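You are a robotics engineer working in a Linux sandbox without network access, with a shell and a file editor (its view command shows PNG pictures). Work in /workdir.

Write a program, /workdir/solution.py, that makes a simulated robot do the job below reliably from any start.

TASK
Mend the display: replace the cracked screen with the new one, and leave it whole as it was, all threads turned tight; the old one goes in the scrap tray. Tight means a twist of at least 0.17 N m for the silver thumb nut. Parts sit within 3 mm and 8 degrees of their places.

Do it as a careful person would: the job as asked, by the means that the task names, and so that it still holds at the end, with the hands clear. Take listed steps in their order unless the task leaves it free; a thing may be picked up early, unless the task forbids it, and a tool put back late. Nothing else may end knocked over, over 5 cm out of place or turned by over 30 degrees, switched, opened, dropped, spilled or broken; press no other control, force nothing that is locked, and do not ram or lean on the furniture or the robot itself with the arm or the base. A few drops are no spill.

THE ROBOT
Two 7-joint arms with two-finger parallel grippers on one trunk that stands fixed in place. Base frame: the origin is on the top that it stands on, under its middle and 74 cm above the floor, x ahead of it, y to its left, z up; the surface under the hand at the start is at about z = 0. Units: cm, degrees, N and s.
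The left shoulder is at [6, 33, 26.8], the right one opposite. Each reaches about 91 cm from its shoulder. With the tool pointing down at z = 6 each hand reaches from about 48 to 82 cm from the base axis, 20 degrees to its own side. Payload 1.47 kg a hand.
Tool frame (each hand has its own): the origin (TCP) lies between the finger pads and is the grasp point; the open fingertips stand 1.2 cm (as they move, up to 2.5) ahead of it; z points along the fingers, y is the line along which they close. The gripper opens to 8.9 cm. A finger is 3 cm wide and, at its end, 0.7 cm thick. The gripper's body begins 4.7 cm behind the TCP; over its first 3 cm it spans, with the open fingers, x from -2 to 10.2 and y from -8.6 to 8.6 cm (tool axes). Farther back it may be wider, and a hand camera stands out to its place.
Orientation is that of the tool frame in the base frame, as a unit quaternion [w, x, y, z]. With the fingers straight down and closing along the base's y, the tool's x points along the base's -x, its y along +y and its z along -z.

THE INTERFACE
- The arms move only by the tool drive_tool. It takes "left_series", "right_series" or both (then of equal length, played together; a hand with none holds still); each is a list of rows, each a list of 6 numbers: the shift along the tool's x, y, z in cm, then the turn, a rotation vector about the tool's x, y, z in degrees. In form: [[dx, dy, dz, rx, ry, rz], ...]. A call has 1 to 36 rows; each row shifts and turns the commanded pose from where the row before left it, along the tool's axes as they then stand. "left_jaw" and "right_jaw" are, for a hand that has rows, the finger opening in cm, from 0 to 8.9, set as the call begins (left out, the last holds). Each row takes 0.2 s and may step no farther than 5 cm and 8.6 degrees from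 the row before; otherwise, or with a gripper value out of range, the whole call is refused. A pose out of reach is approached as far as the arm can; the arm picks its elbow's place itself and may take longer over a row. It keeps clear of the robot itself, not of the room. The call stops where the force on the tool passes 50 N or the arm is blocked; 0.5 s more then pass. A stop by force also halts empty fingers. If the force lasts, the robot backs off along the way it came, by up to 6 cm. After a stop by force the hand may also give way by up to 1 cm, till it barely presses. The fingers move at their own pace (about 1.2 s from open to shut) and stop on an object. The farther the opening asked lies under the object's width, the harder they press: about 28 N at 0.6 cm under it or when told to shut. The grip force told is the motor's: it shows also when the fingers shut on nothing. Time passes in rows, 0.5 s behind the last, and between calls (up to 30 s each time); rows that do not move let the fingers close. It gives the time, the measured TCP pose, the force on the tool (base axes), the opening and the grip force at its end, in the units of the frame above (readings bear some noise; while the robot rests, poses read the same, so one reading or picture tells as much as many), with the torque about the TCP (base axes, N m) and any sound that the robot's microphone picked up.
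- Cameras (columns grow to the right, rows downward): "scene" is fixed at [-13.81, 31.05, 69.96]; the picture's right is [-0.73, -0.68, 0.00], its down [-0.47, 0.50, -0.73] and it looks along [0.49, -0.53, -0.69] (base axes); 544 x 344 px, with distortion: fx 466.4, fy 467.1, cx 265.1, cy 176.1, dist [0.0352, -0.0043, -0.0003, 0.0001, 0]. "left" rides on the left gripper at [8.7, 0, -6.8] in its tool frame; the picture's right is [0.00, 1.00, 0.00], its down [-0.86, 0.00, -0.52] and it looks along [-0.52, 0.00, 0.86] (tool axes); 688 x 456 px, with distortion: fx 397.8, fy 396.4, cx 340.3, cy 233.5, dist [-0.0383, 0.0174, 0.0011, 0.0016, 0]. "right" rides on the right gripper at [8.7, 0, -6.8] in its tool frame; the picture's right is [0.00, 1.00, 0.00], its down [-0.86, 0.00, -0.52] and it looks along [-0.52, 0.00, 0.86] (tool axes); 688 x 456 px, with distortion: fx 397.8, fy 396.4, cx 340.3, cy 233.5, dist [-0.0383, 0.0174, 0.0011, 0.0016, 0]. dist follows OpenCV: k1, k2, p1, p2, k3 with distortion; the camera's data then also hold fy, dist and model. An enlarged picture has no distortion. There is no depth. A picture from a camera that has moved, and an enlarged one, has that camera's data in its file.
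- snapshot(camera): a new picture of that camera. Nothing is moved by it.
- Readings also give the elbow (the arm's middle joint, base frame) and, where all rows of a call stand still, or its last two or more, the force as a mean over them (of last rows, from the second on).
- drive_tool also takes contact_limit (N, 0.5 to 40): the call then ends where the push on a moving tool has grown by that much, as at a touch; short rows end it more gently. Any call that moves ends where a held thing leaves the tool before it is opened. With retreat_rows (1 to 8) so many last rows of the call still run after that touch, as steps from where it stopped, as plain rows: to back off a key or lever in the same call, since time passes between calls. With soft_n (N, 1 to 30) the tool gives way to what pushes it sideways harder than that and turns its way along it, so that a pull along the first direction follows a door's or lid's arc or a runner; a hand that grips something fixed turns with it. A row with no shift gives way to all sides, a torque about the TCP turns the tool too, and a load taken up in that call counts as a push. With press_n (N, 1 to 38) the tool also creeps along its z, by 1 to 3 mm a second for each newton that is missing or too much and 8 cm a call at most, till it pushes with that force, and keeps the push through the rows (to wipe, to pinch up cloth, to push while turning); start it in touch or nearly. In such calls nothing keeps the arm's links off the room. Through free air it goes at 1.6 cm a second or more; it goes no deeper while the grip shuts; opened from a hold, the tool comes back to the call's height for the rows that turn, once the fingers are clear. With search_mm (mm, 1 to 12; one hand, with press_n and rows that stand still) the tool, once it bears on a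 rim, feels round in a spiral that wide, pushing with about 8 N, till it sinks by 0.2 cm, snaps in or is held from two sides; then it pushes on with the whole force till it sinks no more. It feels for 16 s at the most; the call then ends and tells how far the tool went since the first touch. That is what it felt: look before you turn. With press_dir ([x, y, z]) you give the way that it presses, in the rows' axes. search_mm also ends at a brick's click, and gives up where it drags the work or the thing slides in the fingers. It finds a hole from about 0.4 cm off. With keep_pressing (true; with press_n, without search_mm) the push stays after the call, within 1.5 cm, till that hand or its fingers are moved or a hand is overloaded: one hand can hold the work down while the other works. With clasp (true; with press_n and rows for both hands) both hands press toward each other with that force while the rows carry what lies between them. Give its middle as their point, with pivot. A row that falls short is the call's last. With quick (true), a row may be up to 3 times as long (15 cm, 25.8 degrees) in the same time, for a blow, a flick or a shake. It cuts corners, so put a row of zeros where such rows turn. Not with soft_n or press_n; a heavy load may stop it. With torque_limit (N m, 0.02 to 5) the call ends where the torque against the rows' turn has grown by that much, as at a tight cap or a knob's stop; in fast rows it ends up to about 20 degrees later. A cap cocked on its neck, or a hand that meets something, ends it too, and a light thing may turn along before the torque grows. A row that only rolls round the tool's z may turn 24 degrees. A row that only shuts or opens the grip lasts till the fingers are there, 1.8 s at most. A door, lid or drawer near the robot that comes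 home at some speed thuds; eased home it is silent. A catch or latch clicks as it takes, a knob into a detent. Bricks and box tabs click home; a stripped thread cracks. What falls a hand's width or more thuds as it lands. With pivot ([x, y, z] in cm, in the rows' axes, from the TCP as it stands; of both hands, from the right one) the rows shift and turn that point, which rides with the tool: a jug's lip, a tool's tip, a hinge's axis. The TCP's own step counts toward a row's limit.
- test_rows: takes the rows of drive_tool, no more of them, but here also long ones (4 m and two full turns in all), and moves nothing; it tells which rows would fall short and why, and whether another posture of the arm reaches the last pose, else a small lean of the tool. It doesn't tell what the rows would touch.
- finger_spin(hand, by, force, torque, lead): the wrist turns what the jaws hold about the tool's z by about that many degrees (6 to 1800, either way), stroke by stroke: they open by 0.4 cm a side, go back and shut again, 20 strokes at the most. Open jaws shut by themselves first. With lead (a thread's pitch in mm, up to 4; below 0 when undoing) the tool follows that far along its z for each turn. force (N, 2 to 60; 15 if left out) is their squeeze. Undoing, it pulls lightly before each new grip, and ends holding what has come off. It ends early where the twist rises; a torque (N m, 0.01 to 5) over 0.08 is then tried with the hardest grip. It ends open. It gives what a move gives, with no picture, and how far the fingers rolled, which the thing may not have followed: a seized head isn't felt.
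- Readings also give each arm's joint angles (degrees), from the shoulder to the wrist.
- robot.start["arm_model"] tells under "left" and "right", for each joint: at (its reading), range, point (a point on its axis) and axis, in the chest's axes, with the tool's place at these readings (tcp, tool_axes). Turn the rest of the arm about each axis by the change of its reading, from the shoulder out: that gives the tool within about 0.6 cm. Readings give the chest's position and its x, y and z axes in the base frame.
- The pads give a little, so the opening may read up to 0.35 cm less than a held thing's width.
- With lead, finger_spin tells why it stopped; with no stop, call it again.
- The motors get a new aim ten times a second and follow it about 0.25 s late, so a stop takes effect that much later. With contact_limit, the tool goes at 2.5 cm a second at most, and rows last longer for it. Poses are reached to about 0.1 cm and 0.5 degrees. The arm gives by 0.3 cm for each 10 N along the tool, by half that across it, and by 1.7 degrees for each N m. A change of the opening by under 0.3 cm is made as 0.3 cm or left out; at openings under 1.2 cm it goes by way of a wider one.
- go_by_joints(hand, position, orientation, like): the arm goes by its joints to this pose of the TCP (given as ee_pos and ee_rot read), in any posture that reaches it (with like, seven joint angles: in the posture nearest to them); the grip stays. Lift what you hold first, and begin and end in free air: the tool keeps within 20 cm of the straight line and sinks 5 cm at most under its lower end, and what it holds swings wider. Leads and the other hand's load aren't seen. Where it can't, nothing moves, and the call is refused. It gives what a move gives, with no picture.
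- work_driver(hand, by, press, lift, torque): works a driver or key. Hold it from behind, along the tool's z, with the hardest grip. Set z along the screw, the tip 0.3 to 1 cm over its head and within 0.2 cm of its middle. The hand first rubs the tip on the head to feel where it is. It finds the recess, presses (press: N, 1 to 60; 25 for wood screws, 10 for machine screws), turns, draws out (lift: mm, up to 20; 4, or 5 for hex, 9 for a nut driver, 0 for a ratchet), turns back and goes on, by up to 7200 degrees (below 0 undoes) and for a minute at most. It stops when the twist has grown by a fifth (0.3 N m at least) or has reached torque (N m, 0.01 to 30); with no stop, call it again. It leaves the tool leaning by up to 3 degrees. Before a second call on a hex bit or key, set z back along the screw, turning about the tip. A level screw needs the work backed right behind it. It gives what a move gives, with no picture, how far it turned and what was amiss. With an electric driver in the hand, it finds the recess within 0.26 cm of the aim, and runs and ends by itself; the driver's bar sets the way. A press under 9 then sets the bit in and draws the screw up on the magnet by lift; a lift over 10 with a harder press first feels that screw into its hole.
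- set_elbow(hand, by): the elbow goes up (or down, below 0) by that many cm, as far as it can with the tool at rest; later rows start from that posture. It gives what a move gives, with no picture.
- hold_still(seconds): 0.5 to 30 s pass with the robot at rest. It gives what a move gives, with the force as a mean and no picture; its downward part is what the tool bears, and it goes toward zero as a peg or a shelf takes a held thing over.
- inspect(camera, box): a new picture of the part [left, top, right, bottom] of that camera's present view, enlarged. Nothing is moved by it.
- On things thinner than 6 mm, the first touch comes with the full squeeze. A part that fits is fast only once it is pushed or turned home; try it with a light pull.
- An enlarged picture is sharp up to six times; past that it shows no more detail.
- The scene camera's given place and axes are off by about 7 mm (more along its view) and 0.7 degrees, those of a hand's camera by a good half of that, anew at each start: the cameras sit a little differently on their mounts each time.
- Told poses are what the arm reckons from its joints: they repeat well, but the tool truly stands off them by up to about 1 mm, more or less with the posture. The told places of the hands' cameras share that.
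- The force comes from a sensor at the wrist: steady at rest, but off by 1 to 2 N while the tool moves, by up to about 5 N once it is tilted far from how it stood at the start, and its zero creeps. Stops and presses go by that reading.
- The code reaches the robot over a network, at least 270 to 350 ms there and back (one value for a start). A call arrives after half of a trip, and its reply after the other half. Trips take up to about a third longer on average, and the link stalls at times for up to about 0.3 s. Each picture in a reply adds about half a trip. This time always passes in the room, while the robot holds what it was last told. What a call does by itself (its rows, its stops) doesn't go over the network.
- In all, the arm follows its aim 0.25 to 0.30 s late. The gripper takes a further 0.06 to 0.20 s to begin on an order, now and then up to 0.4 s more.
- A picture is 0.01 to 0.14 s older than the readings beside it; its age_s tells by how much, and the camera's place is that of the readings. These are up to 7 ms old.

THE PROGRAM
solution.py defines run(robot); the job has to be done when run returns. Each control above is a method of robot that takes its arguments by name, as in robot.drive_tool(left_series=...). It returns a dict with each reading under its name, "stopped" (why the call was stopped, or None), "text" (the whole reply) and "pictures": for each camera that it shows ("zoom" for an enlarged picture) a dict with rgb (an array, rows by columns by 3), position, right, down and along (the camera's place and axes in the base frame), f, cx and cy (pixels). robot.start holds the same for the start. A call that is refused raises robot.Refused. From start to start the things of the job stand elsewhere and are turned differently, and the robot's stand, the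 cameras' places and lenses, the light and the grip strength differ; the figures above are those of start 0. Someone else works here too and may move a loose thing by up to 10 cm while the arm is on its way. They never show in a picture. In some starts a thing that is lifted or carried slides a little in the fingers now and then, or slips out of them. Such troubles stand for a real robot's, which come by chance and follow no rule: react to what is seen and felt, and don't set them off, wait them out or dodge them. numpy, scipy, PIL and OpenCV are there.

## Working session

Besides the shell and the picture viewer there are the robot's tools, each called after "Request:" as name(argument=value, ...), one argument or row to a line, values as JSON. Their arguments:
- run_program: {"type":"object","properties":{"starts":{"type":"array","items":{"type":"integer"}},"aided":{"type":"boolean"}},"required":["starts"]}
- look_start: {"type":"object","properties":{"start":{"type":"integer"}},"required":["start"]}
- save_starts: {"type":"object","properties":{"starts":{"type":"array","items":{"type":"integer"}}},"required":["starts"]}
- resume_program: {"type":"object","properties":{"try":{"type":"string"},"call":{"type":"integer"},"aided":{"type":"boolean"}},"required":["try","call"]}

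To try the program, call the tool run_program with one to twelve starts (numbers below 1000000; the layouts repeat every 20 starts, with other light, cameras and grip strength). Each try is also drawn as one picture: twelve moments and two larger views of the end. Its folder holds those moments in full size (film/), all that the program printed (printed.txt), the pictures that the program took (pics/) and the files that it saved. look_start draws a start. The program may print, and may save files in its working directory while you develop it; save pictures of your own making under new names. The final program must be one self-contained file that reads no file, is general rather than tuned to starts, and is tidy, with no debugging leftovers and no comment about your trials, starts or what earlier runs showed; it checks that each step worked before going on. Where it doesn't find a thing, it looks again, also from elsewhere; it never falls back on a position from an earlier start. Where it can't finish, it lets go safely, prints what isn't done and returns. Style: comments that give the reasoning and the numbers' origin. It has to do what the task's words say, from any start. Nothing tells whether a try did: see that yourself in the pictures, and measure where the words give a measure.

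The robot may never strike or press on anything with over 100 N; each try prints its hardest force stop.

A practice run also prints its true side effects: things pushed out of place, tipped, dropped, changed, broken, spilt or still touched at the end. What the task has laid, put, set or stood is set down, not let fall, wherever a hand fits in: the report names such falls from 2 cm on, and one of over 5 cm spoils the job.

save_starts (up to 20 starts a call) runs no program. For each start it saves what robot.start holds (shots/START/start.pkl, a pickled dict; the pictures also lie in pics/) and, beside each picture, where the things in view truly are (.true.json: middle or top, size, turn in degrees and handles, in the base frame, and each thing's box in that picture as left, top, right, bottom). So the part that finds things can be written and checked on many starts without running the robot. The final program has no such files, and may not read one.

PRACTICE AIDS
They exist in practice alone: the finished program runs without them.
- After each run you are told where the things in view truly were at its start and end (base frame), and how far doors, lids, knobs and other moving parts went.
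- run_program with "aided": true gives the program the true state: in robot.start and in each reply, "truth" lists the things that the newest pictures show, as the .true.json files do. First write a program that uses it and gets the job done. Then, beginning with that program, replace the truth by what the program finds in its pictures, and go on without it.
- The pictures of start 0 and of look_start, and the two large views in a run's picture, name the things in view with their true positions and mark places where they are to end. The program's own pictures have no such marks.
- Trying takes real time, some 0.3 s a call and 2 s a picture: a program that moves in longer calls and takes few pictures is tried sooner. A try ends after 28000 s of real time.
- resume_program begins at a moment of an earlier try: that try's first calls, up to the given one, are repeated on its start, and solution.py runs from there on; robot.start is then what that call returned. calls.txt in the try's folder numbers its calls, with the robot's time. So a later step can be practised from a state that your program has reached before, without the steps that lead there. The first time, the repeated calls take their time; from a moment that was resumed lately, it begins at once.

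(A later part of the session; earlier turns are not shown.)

View /workdir/w/a.png

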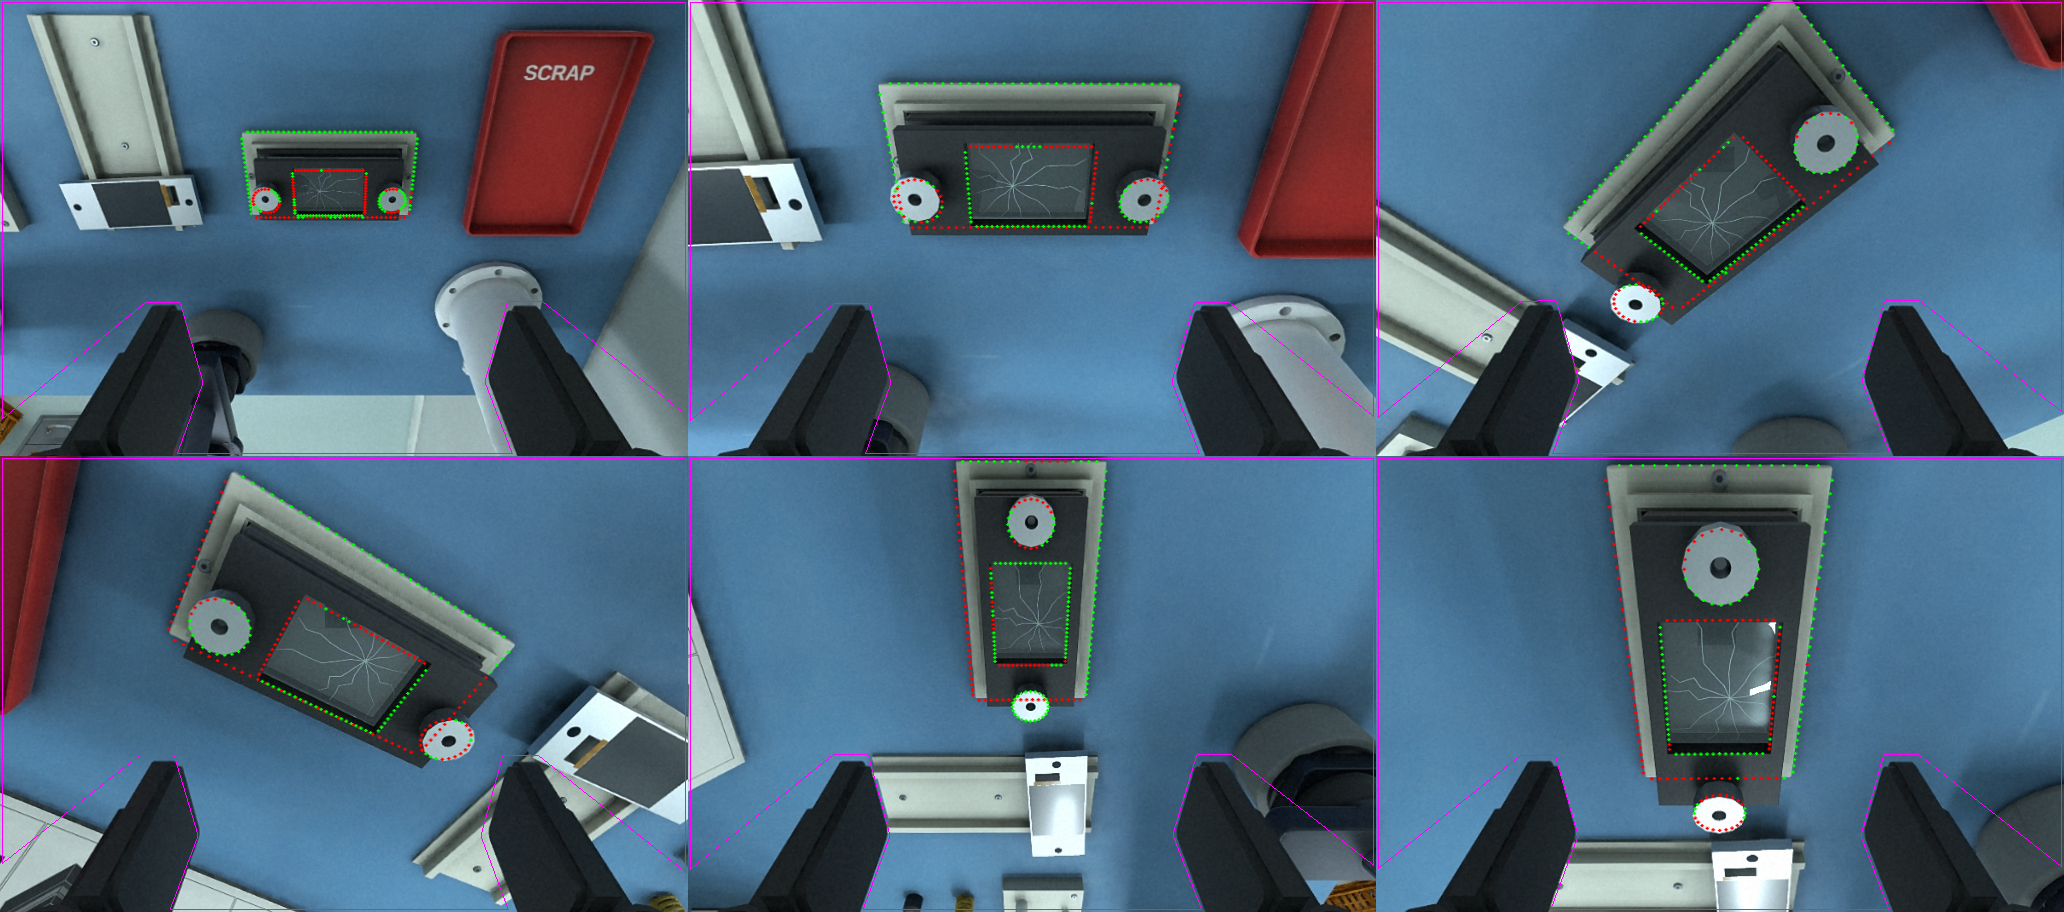

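```bash
cd /workdir; ls; ls w; cat w/p1_core.py
```

```text
pics
runs
shots
solution.py
start0
w
a.png
aided1.py
aided2.py
aided3.py
b.png
data.py
dev.py
kin.py
lib0.py
lib1.py
lib2.py
m0.png
m1.png
mont.py
p.sh
p1_core.py
p2_shapes.py
sum.py
t1.py
import re

import cv2
import numpy as np
from scipy.optimize import least_squares
from scipy.spatial.transform import Rotation

UP = np.array([0.0, 0.0, 1.0])


# ---------------------------------------------------------------- poses

def frame(pose):
    """Axes (as columns) of one or many poses [x, y, z, yaw, pitch, roll]."""
    pose = np.asarray(pose)
    angles = np.radians(np.moveaxis(pose[..., 3:], -1, 0))
    (ca, cb, cc), (sa, sb, sc) = np.cos(angles), np.sin(angles)
    cells = [ca * cb, ca * sb * sc - sa * cc, ca * sb * cc + sa * sc,
             sa * cb, sa * sb * sc + ca * cc, sa * sb * cc - ca * sc,
             -sb, cb * sc, cb * cc]
    return np.stack(cells, -1).reshape(pose.shape[:-1] + (3, 3))


def pose_of(place, axes):
    return np.r_[place, Rotation.from_matrix(axes).as_euler("ZYX", degrees=True)]


def flat(x, y, z, yaw):
    return np.array([x, y, z, yaw, 0.0, 0.0])


def shifted(pose, by):
    """The pose changed by [along, across, up, yaw, pitch, roll]; by may hold many changes."""
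    by = np.asarray(by, float)
    if by.shape[-1] < 6:
        by = np.r_[by, np.zeros(6 - len(by))]
    c, s = np.cos(np.radians(pose[3])), np.sin(np.radians(pose[3]))
    out = pose + by
    out[..., 0] = pose[0] + c * by[..., 0] - s * by[..., 1]
    out[..., 1] = pose[1] + s * by[..., 0] + c * by[..., 1]
    return out


def to_base(pose, points):
    return np.asarray(points, float) @ frame(pose).T + pose[:3]


def to_own(pose, points):
    return (np.asarray(points, float) - pose[:3]) @ frame(pose)


def tilt(pose):
    return np.degrees(np.arccos(np.clip(frame(pose)[2, 2], -1, 1)))


def wrap(angle, period=360.0):
    return (angle + period / 2) % period - period / 2


def apart(a, b):
    return float(np.hypot(a[0] - b[0], a[1] - b[1]))


def fingertip(opening):
    """How far the fingertips stand ahead of the TCP. The fingers swing on 5.5 cm links:
    1.28 cm when open, 2.6 cm when shut, as felt against the table."""
    return np.sqrt(5.5 ** 2 - (opening / 2 - 0.9) ** 2) - 2.92


# ---------------------------------------------------------------- shapes

TABLE, DARK, LIGHT, WARM = range(4)


class Shape:
    """A thing as the camera knows it: points on its edges and patches of its colours.
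    Its origin is the middle of its underside and its x runs along its length."""

    def __init__(self, length, width, height):
        self.size = np.array([length, width, height])
        self.edges = np.zeros((0, 7))     # x, y, z, outward x, outward y, wall, shade
        self.patches = np.zeros((0, 4))   # x, y, z, colour class

    def _add(self, xy, outward, z, wall, shade):
        rest = np.tile([wall, shade], (len(xy), 1))
        self.edges = np.vstack([self.edges, np.c_[xy, np.full(len(xy), z), outward, rest]])
        return self

    def box(self, x0, x1, y0, y1, z, wall=0.0, shade=0, hollow=False, sides="xXyY", step=0.3):
        """A rectangle at height z. A wall of that depth hangs from it, whose foot becomes the
        outline when it faces the camera. Shade is 1 where the outward side is the brighter."""
        for side in sides:
            lo, hi = (y0, y1) if side in "xX" else (x0, x1)
            run = np.linspace(lo, hi, max(4, int((hi - lo) / step) + 2))[1:-1]
            at = np.full(len(run), {"x": x0, "X": x1, "y": y0, "Y": y1}[side])
            sign = (1 if side.isupper() else -1) * (-1 if hollow else 1)
            xy, outward = (np.c_[at, run], [sign, 0]) if side in "xX" else (np.c_[run, at], [0, sign])
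            self._add(xy, np.tile(outward, (len(run), 1)), z, wall, shade)
        return self

    def ring(self, x, radius, z, wall=0.0, shade=0, count=12):
        turn = np.arange(count) * 2 * np.pi / count
        outward = np.c_[np.cos(turn), np.sin(turn)]
        return self._add(outward * radius + [x, 0], outward, z, wall, shade)

    def paint(self, colour, xs, ys, z):
        self.patches = np.vstack([self.patches, [(x, y, z, colour) for x in xs for y in ys]])
        return self

    def outline(self, eye, pick=slice(None)):
        """Edge points and their outward directions as seen from eye (own axes, one or many)."""
        edges = self.edges[pick]
        outward = np.c_[edges[:, 3:5], np.zeros(len(edges))]
        facing = eye @ outward.T > (edges[:, :3] * outward).sum(1)
        return edges[:, :3] - (facing * edges[:, 5])[..., None] * UP, outward


# ---------------------------------------------------------------- pictures

class View:
    """One picture of a hand camera, undistorted, with the fingers masked out."""

    BINS = 8

    def __init__(self, picture, tcp, tool, opening, lens):
        self.lens = lens
        self.focal = np.array([picture["f"], picture.get("fy", picture["f"])])
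        self.centre = np.array([picture["cx"], picture["cy"]])
        matrix = np.array([[self.focal[0], 0, self.centre[0]], [0, self.focal[1], self.centre[1]], [0, 0, 1]])
        dist = np.array(picture.get("dist", np.zeros(5)), float)
        rgb = np.asarray(picture["rgb"], np.float32)
        self.rgb = cv2.undistort(rgb, matrix, dist)
        self.told_place = np.array(picture["position"], float)
        told_axes = np.array([picture["right"], picture["down"], picture["along"]]).T
        self.told_axes = Rotation.from_matrix(told_axes).as_matrix()
        clear = (cv2.undistort(np.ones(rgb.shape[:2], np.float32), matrix, dist) > 0.99).astype(np.uint8)
        tip = fingertip(opening)
        for side in (-1, 1):
            # A finger is 3 cm wide and 0.7 cm thick at its end and thickens toward its links.
            corners = [(x, side * (opening / 2 + y), z) for x in (-1.55, 1.55)
                       for y, z in ((0, tip), (0.8, tip), (0, -4.5), (3.2, -4.5), (1.5, tip - 2.5))]
            pixels = self.project(tcp + np.array(corners) @ tool.T)
            cv2.fillConvexPoly(clear, cv2.convexHull(np.int32(np.round(pixels))), 0)
        self.clear = cv2.erode(clear, np.ones((5, 5), np.uint8), borderValue=0)
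        self.smooth = cv2.GaussianBlur(self.rgb, (0, 0), 0.8)
        self._maps = {}

    def camera(self, error=None):
        """True place and axes: the told ones, corrected by the mount's error."""
        error = self.lens.error if error is None else error
        turn = Rotation.from_rotvec(np.radians(error[3:])).as_matrix()
        return self.told_place + self.told_axes @ error[:3], self.told_axes @ turn

    def project(self, points, error=None):
        place, axes = self.camera(error)
        seen = (points - place) @ axes
        return seen[..., :2] / np.maximum(seen[..., 2:], 0.5) * self.focal + self.centre

    @staticmethod
    def sample(image, pixels):
        pixels = np.asarray(pixels, np.float32)
        grid = pixels if pixels.ndim == 3 else pixels[None]
        found = cv2.remap(image, grid, None, cv2.INTER_LINEAR)
        return found if pixels.ndim == 3 else found[0]

    def colours(self):
        """Per pixel, how much it looks like bare table, black, pale metal or plastic, and red or orange."""
        tone, level = tone_and_level(cv2.GaussianBlur(self.rgb, (0, 0), 1.5))
        off = np.linalg.norm(tone - self.lens.table_tone, axis=-1) / np.linalg.norm(self.lens.table_tone)
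        table = np.clip((0.6 - off) / 0.3, 0, 1)
        warm = np.clip((tone[..., 0] - 0.15) / 0.25, 0, 1)
        dark = np.clip((1.05 - level / self.lens.table_level) / 0.35, 0, 1)
        rest = (1 - table) * (1 - warm)
        return np.float32([table, rest * dark, rest * (1 - dark), warm])

    def edge_strength(self):
        """Per direction, a soft 0..1 measure of an edge; 4 grey levels a pixel count half,
        which is well over the grain and under the clear window's faint outline."""
        soft = cv2.GaussianBlur(self.rgb, (0, 0), 1.2)
        gx, gy = (cv2.Sobel(soft, cv2.CV_32F, *d, scale=1 / 8) for d in ((1, 0), (0, 1)))
        xx, yy, xy = (gx * gx).sum(-1), (gy * gy).sum(-1), (gx * gy).sum(-1)
        power = np.hypot(xx - yy, 2 * xy)
        angle = np.arctan2(2 * xy, xx - yy) / 2
        ridge = power >= 0.55 * cv2.dilate(power, np.ones((3, 3), np.uint8))
        strength = power / (power + 4.0 ** 2) * ridge * self.clear
        return np.float32([strength * np.clip(1.6 - np.abs(wrap(angle - k * np.pi / self.BINS, np.pi))
                                              * self.BINS / np.pi, 0, 1) for k in range(self.BINS)])

    def maps(self, reach):
        """Edge and colour maps that forgive a miss of about reach pixels, stacked for lookups."""
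        reach = int(np.clip(round(reach), 1, 24))
        if not self._maps:
            self._maps[0] = self.edge_strength(), self.colours()
        if reach not in self._maps:
            edges, colours = self._maps[0]
            disc = cv2.getStructuringElement(cv2.MORPH_ELLIPSE, (reach // 2 * 2 + 1,) * 2)
            layers = [cv2.GaussianBlur(cv2.dilate(e, disc), (0, 0), 0.3 + reach / 3) for e in edges]
            layers += [cv2.GaussianBlur(c, (0, 0), reach / 2) for c in colours]
            # What is hidden or out of the picture speaks neither for nor against a pose.
            self._maps = {0: self._maps[0], reach: np.where(self.clear, np.float32(layers), np.float32(0.35))}
        return self._maps[reach]

    def score(self, shape, poses, slack):
        """How well each of many poses matches, when edges may be missed by about slack cm."""
        place, axes = self.camera()
        maps = self.maps(slack * self.focal[0] / np.linalg.norm(np.median(poses[:, :3], 0) - place))
        rows, columns = maps.shape[1:]
        pick = np.linspace(0, len(shape.edges) - 1, min(len(shape.edges), 72)).astype(int)

        def look_up(seen, layer):
            depth = np.maximum(seen[..., 2], 0.5)
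            u = np.clip(seen[..., 0] / depth * self.focal[0] + self.centre[0] + 0.5, 0, columns - 1)
            v = np.clip(seen[..., 1] / depth * self.focal[1] + self.centre[1] + 0.5, 0, rows - 1)
            return maps[layer, v.astype(np.int32), u.astype(np.int32)].mean(1)

        scores = []
        for batch in np.array_split(poses, len(poses) // 2000 + 1):
            own = frame(batch)
            turn = np.float32(own.transpose(0, 2, 1) @ axes)
            origin = np.float32((batch[:, :3] - place) @ axes)[:, None]
            points, outward = shape.outline(((place - batch[:, :3])[:, None] @ own)[:, 0], pick)
            seen = np.float32(points) @ turn + origin
            run = np.float32(np.cross(UP, outward)) @ turn
            du, dv = (run[..., k] * seen[..., 2] - seen[..., k] * run[..., 2] for k in (0, 1))
            layer = np.rint(np.arctan2(du, -dv) * (self.BINS / np.pi)).astype(np.int32) % self.BINS
            score = look_up(seen, layer)
            if len(shape.patches):
                seen = np.float32(shape.patches[:, :3]) @ turn + origin
                score = 0.6 * score + 0.4 * look_up(seen, self.BINS + shape.patches[:, 3].astype(int))
            scores.append(score)
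        return np.concatenate(scores)

    def match(self, shape, pose, reach, error=None):
        """Seeks each edge point of the shape across its edge, up to reach pixels off. Gives the
        visible points (own axes), where they were seen, the directions sought in and a weight."""
        points, outward = shape.outline(to_own(pose, self.camera(error)[0]))
        at, ahead, beside = (self.project(to_base(pose, points + d), error)
                             for d in (0, 0.01 * np.cross(UP, outward), 0.01 * outward))
        run = (ahead - at) / np.maximum(np.linalg.norm(ahead - at, axis=1, keepdims=True), 1e-9)
        across = np.c_[-run[:, 1], run[:, 0]]
        across *= np.where(((beside - at) * across).sum(1, keepdims=True) < 0, -1, 1)
        steps = np.arange(-reach - 1.0, reach + 1.1, 0.5)
        line = at[:, None] + steps[:, None] * across[:, None]
        profile = sum(self.sample(self.smooth, line + k * run[:, None]) for k in (-1.5, 0, 1.5)) / 3
        slope = profile[:, 2:] - profile[:, :-2]
        shade = shape.edges[:, 6:7]
        strength = np.linalg.norm(slope, axis=2) * (shade * slope.sum(2) >= 0)
        before, peak, after = strength[:, :-2], strength[:, 1:-1], strength[:, 2:]
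        offsets = steps[2:-2]
        is_peak = (peak >= before) & (peak > after) & (peak > 2.5)
        best = np.argmax(is_peak * np.sqrt(peak) * np.exp(-(offsets / reach) ** 2), 1)
        before, peak, after, is_peak = (a[np.arange(len(best)), best] for a in (before, peak, after, is_peak))
        offset = offsets[best] + 0.25 * (before - after) / np.minimum(before - 2 * peak + after, -1e-6)
        visible = self.sample(self.clear, at) > 0
        weight = is_peak * peak / (peak + 4.0)
        return points[visible], (at + offset[:, None] * across)[visible], across[visible], weight[visible]


def tone_and_level(rgb):
    """Hue and saturation as two numbers that shade hardly changes, and the grey level."""
    level = rgb.mean(-1)
    tone = np.stack([rgb[..., 0] - rgb[..., 2], rgb[..., 1] - (rgb[..., 0] + rgb[..., 2]) / 2], -1)
    return tone / (level[..., None] + 20), level


class Lens:
    """What is learnt about one hand camera: its mount's error and how the table looks in it."""

    def __init__(self):
        self.error = np.zeros(6)
        self.table_tone = None
        self.table_level = None

    def learn_table(self, view):
        """The table fills most of a picture from above, so its colour is the commonest."""
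        tone, level = tone_and_level(view.smooth[view.clear > 0][::7])
        counts, xs, ys = np.histogram2d(tone[:, 0], tone[:, 1], 40, [[-1.5, 1.5]] * 2)
        counts[18:22, 18:22] = 0    # greys: the leaflet, the floor and the robot
        i, j = np.unravel_index(np.argmax(cv2.blur(counts, (3, 3))), counts.shape)
        near = np.linalg.norm(tone - [xs[i:i + 2].mean(), ys[j:j + 2].mean()], axis=1) < 0.15
        self.table_tone, self.table_level = np.median(tone[near], 0), np.median(level[near])


# ---------------------------------------------------------------- finding things

def search(views, shape, guess, spread, allowed=None):
    """The best matching pose within guess +- spread: random poses, then ever finer rounds
    about the best of them. allowed tells which of many poses can be."""
    rng = np.random.default_rng(0)
    spread = np.array(spread, float)
    length, width, _ = shape.size
    # The change of each number that moves the outline by about 1 cm.
    unit = np.array([1, 1, 1.5, np.degrees(2 / length), np.degrees(3 / length), np.degrees(3 / width)])
    slack = float(np.clip((spread / unit).max() / 3, 0.1, 0.5))
    count = int(np.clip(3 * np.prod(1 + 2 * spread / unit / slack), 1500, 500000))
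    changes = rng.uniform(-1, 1, (count, 6)) * spread
    while True:
        poses = shifted(guess, changes)
        if allowed is not None:
            keep = allowed(poses)
            poses, changes = poses[keep], changes[keep]
        if not len(poses):
            return None
        order = np.argsort(-sum(view.score(shape, poses, slack) for view in views))
        if slack < 0.07:
            return poses[order[0]]
        best = changes[order[:int(np.clip(len(order) / 40, 40, 2500))]]
        noise = rng.normal(size=(16, len(best), 6)) * unit * slack * 0.45
        noise[0] = 0
        changes = np.clip(best + noise, -spread, spread).reshape(-1, 6)
        slack *= 0.6


def refine(views, things, lens=None):
    """Fits things, each (shape, pose, spread), to the edges in the views to a fraction of a
    pixel; with lens, that camera's mount too. Gives the poses and the share of each outline seen."""
    spreads = np.array([spread for _, _, spread in things] + [[0.4] * 6 if lens else [0] * 6], float)
    free = spreads > 0

    def unpack(x):
        changes = np.zeros(spreads.shape)
        changes[free] = x
        poses = [shifted(thing[1], change) for thing, change in zip(things, changes)]
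        return poses, lens.error + changes[-1] if lens else None

    def misses(x, pairs):
        poses, error = unpack(x)
        return [((view.project(to_base(poses[k], points), error) - seen) * across).sum(1)
                for view, k, (points, seen, across, _) in pairs]

    x = np.zeros(free.sum())
    for reach in (14, 10, 7, 5, 3, 2, 2) if lens else (4, 3, 2, 2):
        poses, error = unpack(x)
        pairs = [(view, k, view.match(thing[0], poses[k], reach, error))
                 for view in views for k, thing in enumerate(things)]
        weight = np.concatenate([found[3] for _, _, found in pairs])
        for _ in range(3):
            miss = np.concatenate(misses(x, pairs))
            slopes = np.array([(np.concatenate(misses(x + 1e-3 * e, pairs)) - miss) / 1e-3 for e in np.eye(len(x))])
            trust = weight / (1 + (miss / (0.35 * reach)) ** 2) ** 2
            prior = np.diag(spreads[free] ** -2.0)
            x -= np.linalg.solve((slopes * trust) @ slopes.T + prior, (slopes * trust) @ miss + prior @ x)
    shares = np.zeros((len(things), 2))
    for (_, k, found), miss in zip(pairs, misses(x, pairs)):
        shares[k] += ((found[3] > 0) & (np.abs(miss) < 1.2)).sum(), max(len(miss), 0.35 * len(things[k][0].edges))
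    poses, error = unpack(x)
    if lens:
        lens.error = error
    return poses, shares[:, 0] / shares[:, 1]


def locate(views, shape, guess, spread, allowed=None):
    """Pose of a thing near guess, and the share of its outline that was seen there."""
    pose = search(views, shape, guess, spread, allowed)
    if pose is None:
        return guess, 0.0
    poses, shares = refine(views, [(shape, pose, spread)])
    return poses[0], shares[0]
```

```bash
cd /workdir/w; cat p2_shapes.py; echo ------; cat dev.py; echo ------; cat data.py; echo -----; cat t1.py
```

```text
# ---------------------------------------------------------------- the things
# Sizes in cm, measured on the parts themselves.

STUD = 5.6
def bezel_shape():
    shape = Shape(13.2, 6.0, 0.8).box(-6.6, 6.6, -3, 3, 0.8, wall=0.8, shade=1)
    shape.box(-3.3, 3.3, -2.3, 2.3, 0.8, wall=0.8, shade=1, hollow=True)
    return shape.paint(DARK, (-6, -5, -4, 4, 5, 6), (-2.3, -1, 1, 2.3), 0.8)

def display_shape():
    shape = Shape(16.6, 9.0, 5.7).box(-8.3, 8.3, -4.5, 4.5, 0.6, wall=0.6, shade=-1, step=0.5)
    for x in (-STUD, STUD):
        shape.ring(x, 1.18, 5.7, count=24)
        shape.paint(LIGHT, (x - 0.6, x + 0.6), (-0.5, 0.5), 5.7)
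    shape.box(-3.3, 3.3, -2.3, 2.3, 4.2)
    shape.paint(DARK, (-6, -4, 4, 6), (-2.3, 2.3), 4.2)
    shape.paint(TABLE, (-10, 10), (-3, 3), 0).paint(TABLE, (-5, 5), (-7, 7), 0)
    return shape
BEZEL, DISPLAY = bezel_shape(), display_shape()
------
import sys,time; sys.path.insert(0,'/workdir/w')
from data import *
exec(open('/workdir/w/p1_core.py').read()); exec(open('/workdir/w/p2_shapes.py').read())
np.set_printoptions(precision=2,suppress=True,linewidth=200)
def mkview(l,lens):
    q=l['q']; return View(pic(l),np.array(l['p']),Rotation.from_quat(q[1:]+q[:1]).as_matrix(),l['w'],lens)
def truth(l,name,near=None):
    c=[t for t in l['truth'] if name in t['name'] and 'centre' in t]
    if near is not None: c.sort(key=lambda t:apart(t['centre'],near))
    if not c: return None
    t=c[0]; h={'nut':1.5,'window':.4,'case':4.6}.get(name,.8)
    return np.array([*t['centre'][:2],t['centre'][2]-h/2,t['yaw']+180,t.get('tilt',0),0])
def draw(view,things,scale=1,crop=None):
    im=np.ascontiguousarray(view.rgb[:,:,::-1].clip(0,255).astype(np.uint8))
    im=cv2.resize(im,None,fx=scale,fy=scale,interpolation=cv2.INTER_CUBIC)
    cs,_=cv2.findContours(view.clear.copy(),cv2.RETR_LIST,cv2.CHAIN_APPROX_SIMPLE)
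    cv2.drawContours(im,[np.int32(c*scale) for c in cs],-1,(255,0,255),1)
    for shape,pose in things:
        pts,seen,across,w=view.match(shape,pose,2); at=view.project(to_base(pose,pts))
        ok=(w>0)&(np.abs(((at-seen)*across).sum(1))<1.2)
        for p,o in zip(at,ok): cv2.circle(im,tuple(np.int32(np.round(((p+.5)*scale-.5)*16))),16,(0,255,0) if o else (0,0,255),-1,cv2.LINE_AA,4)
    if crop: im=im[crop[1]*scale:crop[3]*scale,crop[0]*scale:crop[2]*scale]
    return im
def sheet(ims,cols,name='a',w=None):
    if w: ims=[cv2.resize(i,(w,w*i.shape[0]//i.shape[1]),interpolation=cv2.INTER_AREA) for i in ims]
    ims=list(ims)
    while len(ims)%cols: ims.append(ims[0]*0)
    cv2.imwrite('/workdir/w/%s.png'%name,np.vstack([np.hstack(ims[i:i+cols]) for i in range(0,len(ims),cols)]))
def rect(view,pose,z,hx,hy,s=60):
    xs=np.arange(-hx*s,hx*s+1)/s; ys=-np.arange(-hy*s,hy*s+1)/s
    g=np.stack([*np.meshgrid(xs,ys),np.full((len(ys),len(xs)),z)],-1)
    im=np.ascontiguousarray(view.sample(view.rgb,view.project(to_base(pose,g)))[:,:,::-1].clip(0,255).astype(np.uint8))
    for x in range(-int(hx),int(hx)+1):
        for y in range(-int(hy),int(hy)+1):
            cv2.drawMarker(im,(int((x+hx)*s),int((hy-y)*s)),(0,255,255) if x and y else (0,0,255),cv2.MARKER_CROSS,5,1)
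    return im
------
import json,glob,cv2,numpy as np,os
def load(d):
    L=json.load(open(d+'/log.json')); fs=sorted(f for f in glob.glob(d+'/pics/*.png') if not f.split('/')[-1].startswith('000'))
    assert len(L)==len(fs),(d,len(L),len(fs))
    for l,f in zip(L,fs): l['file']=f
    return L
def pic(l):
    j=json.load(open(l['file'][:-4]+'.json')); j['rgb']=cv2.imread(l['file'])[:,:,::-1].copy(); return j
RUNS=sorted(glob.glob('/workdir/runs/01[567]_*'))
-----
from dev import *
for d in RUNS[:6]:
    L=load(d); lens=Lens(); v=mkview(L[0],lens); lens.learn_table(v); t=time.time()
    p,q=locate([v],DISPLAY,flat(27,-15,0,90),[28,15,0,90,0,0]); t1=time.time()-t
    vs=[mkview(l,lens) for l in L[1:6]]
    ps,sh=refine(vs,[(DISPLAY,p,[.5,.5,0,2,0,0])],lens)
    print(d[-10:],lens.table_tone,lens.table_level,p,'%.2f'%q,'%.1fs'%t1,'|',ps[0],sh,lens.error)
sheet([draw(x,[(DISPLAY,ps[0])]) for x in [v]+vs],3)
```

```bash
cd /workdir/w; cat aided3.py
```

```text
import numpy as np, cv2, re, time, json
from scipy.spatial.transform import Rotation as Rot
from scipy.optimize import least_squares
np.set_printoptions(precision=2,suppress=True,linewidth=200)
def quat_R(q): return Rot.from_quat([q[1],q[2],q[3],q[0]]).as_matrix()
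def R_quat(R):
    q=Rot.from_matrix(R).as_quat(); return [float(q[3]),float(q[0]),float(q[1]),float(q[2])]
DOWN=np.diag([-1.,1,-1])
def down(yaw=0,pitch=0,roll=0):
    return Rot.from_euler('z',yaw,degrees=True).as_matrix()@DOWN@Rot.from_euler('yx',[pitch,roll],degrees=True).as_matrix()
def tip(w): return 1.28+np.sqrt(5.5**2-(w/2-0.9)**2)-4.204
class Kin:
    def __init__(s,m,chest=(0,0,26.8)):
        s.at=np.array(m['at']); s.P=np.array(m['point'])+chest; s.A=np.array(m['axis']); s.A/=np.linalg.norm(s.A,axis=1)[:,None]
        s.tcp=np.array(m['tcp'])+chest; s.R=np.array(m['tool_axes']).T; s.range=np.array(m['range'])
    def fk(s,q):
        R=np.eye(3); t=np.zeros(3)
        for i in range(7):
            r=Rot.from_rotvec(s.A[i]*np.radians(q[i]-s.at[i])).as_matrix()
            t=t+R@(s.P[i]-r@s.P[i]); R=R@r
        return R@s.tcp+t,R@s.R
    def ik(s,p,R,q0,j3):
        def f(q):
            a,b=s.fk(q)
            return np.concatenate([a-p,np.degrees(Rot.from_matrix(b@R.T).as_rotvec()),[q[2]-j3]])
        o=least_squares(f,np.clip(q0,s.range[:,0]+.1,s.range[:,1]-.1),bounds=(s.range[:,0],s.range[:,1]))
        return o.x,np.abs(o.fun).max()
class Fail(Exception): pass
class Slip(Exception): pass
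NPIC=[0]
class Arm:
    def __init__(s,robot,h):
        s.r=robot; s.h=h; s.last=robot.start; s.p,s.R=s.pose(); s.k=Kin(robot.start['arm_model'][h])
    def pose(s): return np.array(s.last[s.h+'_ee_pos']),quat_R(s.last[s.h+'_ee_rot'])
    def w(s): return s.last[s.h+'_grip_width']
    def J(s): return s.last[s.h+'_joint angles']
    def raw(s,rows,jaw=None,**k):
        a={s.h+'_series':[[float(v) for v in r] for r in rows]}
        if jaw is not None: a[s.h+'_jaw']=jaw
        L=s.last=s.r.drive_tool(**a,**k)
        for r in rows:
            s.p=s.p+s.R@np.array(r[:3],float); s.R=s.R@Rot.from_rotvec(np.radians(r[3:])).as_matrix()
        ex=[l for l in L['text'].split('\n') if not l.startswith(('left_','right_','chest','t:','right joints allow','left joints allow')) and 'changed by as much' not in l]
        if ex: print('    !! t%.0f'%L['t'],ex,s.pose()[0],s.w())
        st=L['stopped']
        if st: s.last=s.r.drive_tool(**{s.h+'_series':[[0]*6]*2})
        p,R=s.pose()
        e=p-s.p; bad=np.abs(e)>(.07 if st else np.array([.25,.25,.1]))
        if bad.any() and not st and np.abs(e).max()>.2: print('    resync',e)
        s.p=np.where(bad,p,s.p)
        if np.degrees(Rot.from_matrix(R@s.R.T).magnitude())>.8:
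            if 0: print('    resync R',np.degrees(Rot.from_matrix(R@s.R.T).as_rotvec()))
            s.R=R
        if 'out of reach' in L['text']: raise Fail('reach')
        return st
    def rows(s,p,R,step=3.,turn=7.):
        rv=Rot.from_matrix(s.R.T@R).as_rotvec()
        n=int(max(1,np.ceil(np.linalg.norm(p-s.p)/step),np.ceil(np.degrees(np.linalg.norm(rv))/turn)))
        out=[];Rc=s.R
        for i in range(n):
            out.append(list(Rc.T@(p-s.p)/n)+list(np.degrees(rv)/n))
            Rc=Rc@Rot.from_rotvec(rv/n).as_matrix()
        return out
    def move(s,p,R=None,jaw=None,step=3.,turn=7.,**k):
        if R is None: R=s.R
        out=s.rows(np.array(p,float),R,step,turn)
        for i in range(0,len(out),36):
            st=s.raw(out[i:i+36],jaw,**k)
            if st: return st
    def gbj(s,p,R,like):
        s.last=s.r.go_by_joints(hand=s.h,position=[float(v) for v in p],orientation=R_quat(R),like=[float(v) for v in like])
        s.p=np.array(p,float); s.R=R
    def post(s,p,R,j3=0):
        q,e=s.k.ik(np.array(p,float),R,np.array(s.J()),j3)
        s.gbj(p,R,q)
    def force(s,n=4):
        s.raw([[0]*6]*n); return np.array(s.last[s.h+'_mean force'])
    def jaw(s,w,n=1): return s.raw([[0]*6]*n,w)
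    def roll(s,deg,lead=0,jaw=None,**k):
        n=int(np.ceil(abs(deg)/24))
        return s.raw(([[0]*6] if jaw else [])+[[0,0,lead*deg/n/360,0,0,deg/n]]*n,jaw,**k)
    def look(s,tag):
        r=s.r.snapshot(camera=s.h); L=s.last
        LOG.append(dict(tag=tag,hand=s.h,t=L['t'],p=L[s.h+'_ee_pos'],q=L[s.h+'_ee_rot'],w=L[s.h+'_grip_width'],truth=r.get('truth')))
        return r.get('truth',[])
LOG=[]
def find(T,n,near=None):
    c=[t for t in T if n in t['name'] and 'centre' in t]
    if not c: return None
    if near is not None: c.sort(key=lambda t:np.linalg.norm(np.array(t['centre'][:2])-near[:2]))
    return c[0]
def gy(t):
    return (t['yaw']+0)%180
W={'bezel':6.0,'window':5.6,'cracked':5.2,'new':5.2,'nut':2.32}
H={'bezel':.8,'window':.4,'cracked':.8,'new':.8,'nut':1.5}
OV={'bezel':.2,'window':-.3,'cracked':.25,'new':.25,'nut':.45}
def span(robot,a):
    out=[]; j7=a.J()[6]
    for sg in (1,-1):
        n=int((150+sg*j7)//15)
        t=robot.test_rows(left_series=[[0,0,0,0,0,15*sg]]*(n+1))['text']
        m=re.search(r'fall short: row (\d+)',t)
        if m: n=min(n,int(m.group(1))-2)
        out.append(-sg*n*15)
    return out
def inhand(a,name,tag):
    p,R=a.pose()
    t=find(a.look(name+' '+tag),name,p)
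    if t is None or a.w()<W[name]-.5:
        print('  LOST',name,tag,t and (t['centre'],t['yaw'],t.get('tilt')),a.w()); raise Slip()
    o=R.T@(np.array(t['centre'])-p)
    print('  held',name,tag,'t%.0f'%a.last['t'],o,'tilt',t.get('tilt'),'w',a.w(),a.last[a.h+'_gripper_force'])
    return o
def pick(a,name,guess,j3=0,zlift=5.7):
    g=np.array(guess,float); yaw=90
    if a.p[2]<11.5: a.move([a.p[0],a.p[1],12])
    a.move([g[0],g[1],12],down(yaw),jaw=W[name]+1.5); a.post([g[0],g[1],12],down(yaw),j3)
    for k in range(6):
        t=find(a.look(name+' high'),name,g)
        if t is None:
            a.move([g[0],g[1],24]); t=find(a.look(name+' search'),name,g)
            if t is None: raise Fail('not seen '+name)
        c=np.array(t['centre'])
        if name!='nut': yaw=gy(t)
        if np.linalg.norm(c[:2]-g[:2])>.4 or t.get('tilt',0)>3 and k==0:
            print('  MOVED',name,g,'->',c,t['yaw'],t.get('tilt'),'t%.0f'%a.last['t']); g=c; a.move([g[0],g[1],12],down(yaw))
            if t.get('tilt',0)>20: raise Fail('tilted')
            continue
        zb=t['foot_top_z'][0]; ov=OV[name] if zb>.5 or OV[name]>0 else .1
        zb=c[2]-H[name]/2; z=zb+ov+tip(W[name])
        a.move([c[0],c[1],z+2],down(yaw))
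        t=find(a.look(name+' low'),name,g)
        if t is None or np.linalg.norm(np.array(t['centre'])[:2]-c[:2])>.3:
            print('  MOVED LATE',name); a.move([c[0],c[1],12]); continue
        if a.move([c[0],c[1],z],step=.5,contact_limit=6): print('  touch',a.p)
        a.jaw(W[name]-1.05)
        inhand(a,name,'gripped')
        a.move([c[0],c[1],z-zb+zlift],step=.5)
        return inhand(a,name,'lifted')
    raise Fail('pick')
def put(a,name,spot,zfloor,yaw=90,lim=2):
    a.move([spot[0],spot[1],a.p[2]],down(yaw))
    o=inhand(a,name,'over')
    p=np.array([spot[0],spot[1],zfloor+H[name]/2])-a.R@o
    a.move(p+[0,0,.5],step=1)
    st=a.move(p-[0,0,.3],step=.1,contact_limit=lim)
    print('  put',name,'dz %.2f'%(a.p[2]-p[2]),bool(st))
    a.jaw(W[name]+1.5)
    a.move([a.p[0],a.p[1],12])
    t=find(a.look(name+' put'),name,p); print('   ->',t and (t['centre'],t['yaw'],t.get('tilt')))
def carry(a,name,src,dst,zfloor,yaw=90,j3=0):
    for k in range(4):
        try:
            pick(a,name,src,j3); put(a,name,dst,zfloor,yaw); return
        except Slip:
            src=a.p.copy(); a.jaw(W[name]+1.5)
    raise Fail('slips')
def unscrew(robot,a,p,spot):
    a.move([p[0],p[1],12],down(90),jaw=3.8); a.post([p[0],p[1],12],down(90))
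    p=np.array(find(a.look('nut on stud'),'nut',p)['centre'])
    z=7.15
    a.move([p[0],p[1],z])
    lo,hi=span(robot,a); S=(hi-lo)//30*30; print('span',lo,hi)
    a.roll(-lo)
    f0=a.force()
    pass
    for i in range(30):
        a.roll(-S,0.1,jaw=1.3); z+=S/3600
        if (i+1)*S>6.3*360:
            z0=a.p[2]; a.move([p[0],p[1],z0+.25]); f=a.force()
            print('   turns %.2f'%((i+1)*S/360),'F',f-f0,'zdrift %.2f'%(z0-z))
            if f[2]-f0[2]>-1.7: break
            a.move([p[0],p[1],z0])
        n=int(np.ceil(S/24))
        a.roll(S,(a.p[2]-z)*360/S,jaw=3.4)
    a.move([p[0],p[1],9.2],step=.5)
    a.roll(lo+S)
    try:
        inhand(a,'nut','off'); put(a,'nut',spot,0)
    except Slip:
        a.jaw(3.8); carry(a,'nut',a.p.copy(),spot,0)
def fit(a,name,src,c,zseat):
    for k in range(5):
        try:
            if a.p[2]<11.5: a.move([a.p[0],a.p[1],12])
            a.move([c[0],c[1],12],down(90),jaw=7.5)
            t=find(a.look('case before '+name),'case'); c=np.array(t['centre']); yaw=gy(t)
            pick(a,name,src)
            a.move([c[0],c[1],a.p[2]],down(yaw))
            o=inhand(a,name,'over studs'); o[1]=0
            p=np.array([c[0],c[1],zseat+H[name]/2])-a.R@o
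            a.move([p[0],p[1],a.p[2]])
            st=a.move(p-[0,0,.3],step=.15,contact_limit=2.5)
            print('  fit',name,'dz %.2f'%(a.p[2]-p[2]),bool(st))
            if a.p[2]-p[2]>.3:
                st=a.raw([[0]*6]*3,press_n=4,search_mm=3)
                st=a.move([a.p[0],a.p[1],p[2]-.3],step=.15,contact_limit=2.5)
                print('  fit2',name,'dz %.2f'%(a.p[2]-p[2]),bool(st))
            inhand(a,name,'seated')
            a.jaw(W[name]+1.5); a.move([a.p[0],a.p[1],12]); return
        except Slip:
            src=a.p.copy(); a.jaw(W[name]+1.5)
    raise Fail('slips')
def screw(robot,a,src,c,sg):
    for k in range(5):
        try:
            if a.p[2]<11.5: a.move([a.p[0],a.p[1],12])
            a.move([c[0],c[1]+sg*5.6,12],down(90),jaw=3.8)
            t=find(a.look('case before nut'),'case'); y=np.radians(gy(t)); p=np.array(t['centre'])+sg*5.6*np.array([np.cos(y),np.sin(y),0])
            pick(a,'nut',src)
            a.move([p[0],p[1],a.p[2]]); a.post(a.p,down(90))
            o=inhand(a,'nut','over stud'); o[1]=0
            q=np.array([p[0],p[1],4.75+.75])-a.R@o
            a.move([q[0],q[1],a.p[2]])
            st=a.move(q-[0,0,.2],step=.05,contact_limit=3)
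            print('  nut on dz %.2f'%(a.p[2]-q[2]),bool(st))
            if a.p[2]-q[2]>.2:
                a.raw([[0]*6]*3,press_n=4,search_mm=3); print('  nut on2 dz %.2f'%(a.p[2]-q[2]))
            inhand(a,'nut','set')
            break
        except Slip:
            src=a.p.copy(); a.jaw(3.8)
    a.jaw(3.4); z=7.7
    a.move([p[0],p[1],z]); a.look('nut released')
    lo,hi=span(robot,a); S=(hi-lo)//30*30
    a.roll(-hi)
    for i in range(20):
        y0=a.J()[6]
        st=a.roll(S,.1,jaw=1.3,torque_limit=.12); z=max(7.15,z-S/3600)
        if st: break
        a.roll(-S,-(a.p[2]-z)*360/S,jaw=3.4)
    print('  strokes',i,S,a.J()[6]-y0)
    a.jaw(3.4); a.move([p[0],p[1],7.15],down(135)); a.jaw(0)
    tq=[]
    ws=[]
    for i in range(26):
        a.raw([[0,0,0,0,0,3]]); tq.append(int(round(100*a.last['left_wrist_torque'][2]))); ws.append(int(round(a.w()*100-200)))
        if max(tq)>28: break
    print('  tight',*tq,'|',a.last['left_gripper_force'])
    a.jaw(3.8); a.move([p[0],p[1],12],down(90)); t=find(a.look('nut tight'),'nut',p); print('   ->',t['centre'],t.get('tilt'))
def go(robot):
    a=Arm(robot,'left'); r=Arm(robot,'right')
    q=[0,-22,0,78,0,100,138]; r.gbj(*r.k.fk(q),q)
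    a.move([a.p[0],a.p[1],35]); a.move([30,-5,35],down(90)); a.post([30,-15,30],down(180))
    T=a.look('overview')
    c=np.array(find(T,'case')['centre']); c[2]=0; tray=np.array(find(T,'tray')['centre']); new=np.array(find(T,'new')['centre'])
    print('display',c,'tray',tray-c,'new',new-c)
    a.move(c+[0,0,16],down(180)); a.look('cal')
    a.move(c+[0,0,13],down(135)); a.look('cal')
    a.move(c+[0,0,13],down(30)); a.look('cal')
    a.move(c+[0,0,20],down(90)); a.look('cal')
    a.move(c+[0,0,11],down(90)); a.look('cal')
    sp=[c+[2.5,11,0],c+[-3.5,11,0]]
    unscrew(robot,a,c+[0,-5.6,0],sp[0]); unscrew(robot,a,c+[0,5.6,0],sp[1])
    carry(a,'bezel',c,c+[9.5,7,0],0)
    carry(a,'window',c,c+[7.5,19.5,0],1.2)
    if c[1]>-16:
        carry(a,'cracked',c,tray+[-1.5,.7,0],.4,180)
        a.move([a.p[0],a.p[1],20]); a.look('tray')
    else:
        g=c+[9.5,-6.8,0]
        carry(a,'cracked',c,g,0)
        a.post([30,15,35],down(90))
        r.post(g+[-2,0,30],down(90),20)
        carry(r,'cracked',g,tray+[2,0,0],.4,180,20)
        q=[0,-22,0,78,0,100,0]; r.move([r.p[0],r.p[1],16]); r.gbj(*r.k.fk(q),q)
    fit(a,'new',new,c,2.2); fit(a,'window',c+[7.5,19.5,0],c,3.0); fit(a,'bezel',c+[9.5,7,0],c,3.4)
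    screw(robot,a,sp[0],c,-1); screw(robot,a,sp[1],c,1)
    a.move(c+[0,0,20]); a.look('end')
def run(robot):
    t0=time.time()
    try: go(robot)
    except (Fail,robot.Refused) as e: print('FAIL',repr(e))
    json.dump(LOG,open('log.json','w'))
    print('real %.0f'%(time.time()-t0)); print(' '*3100+'.')
```

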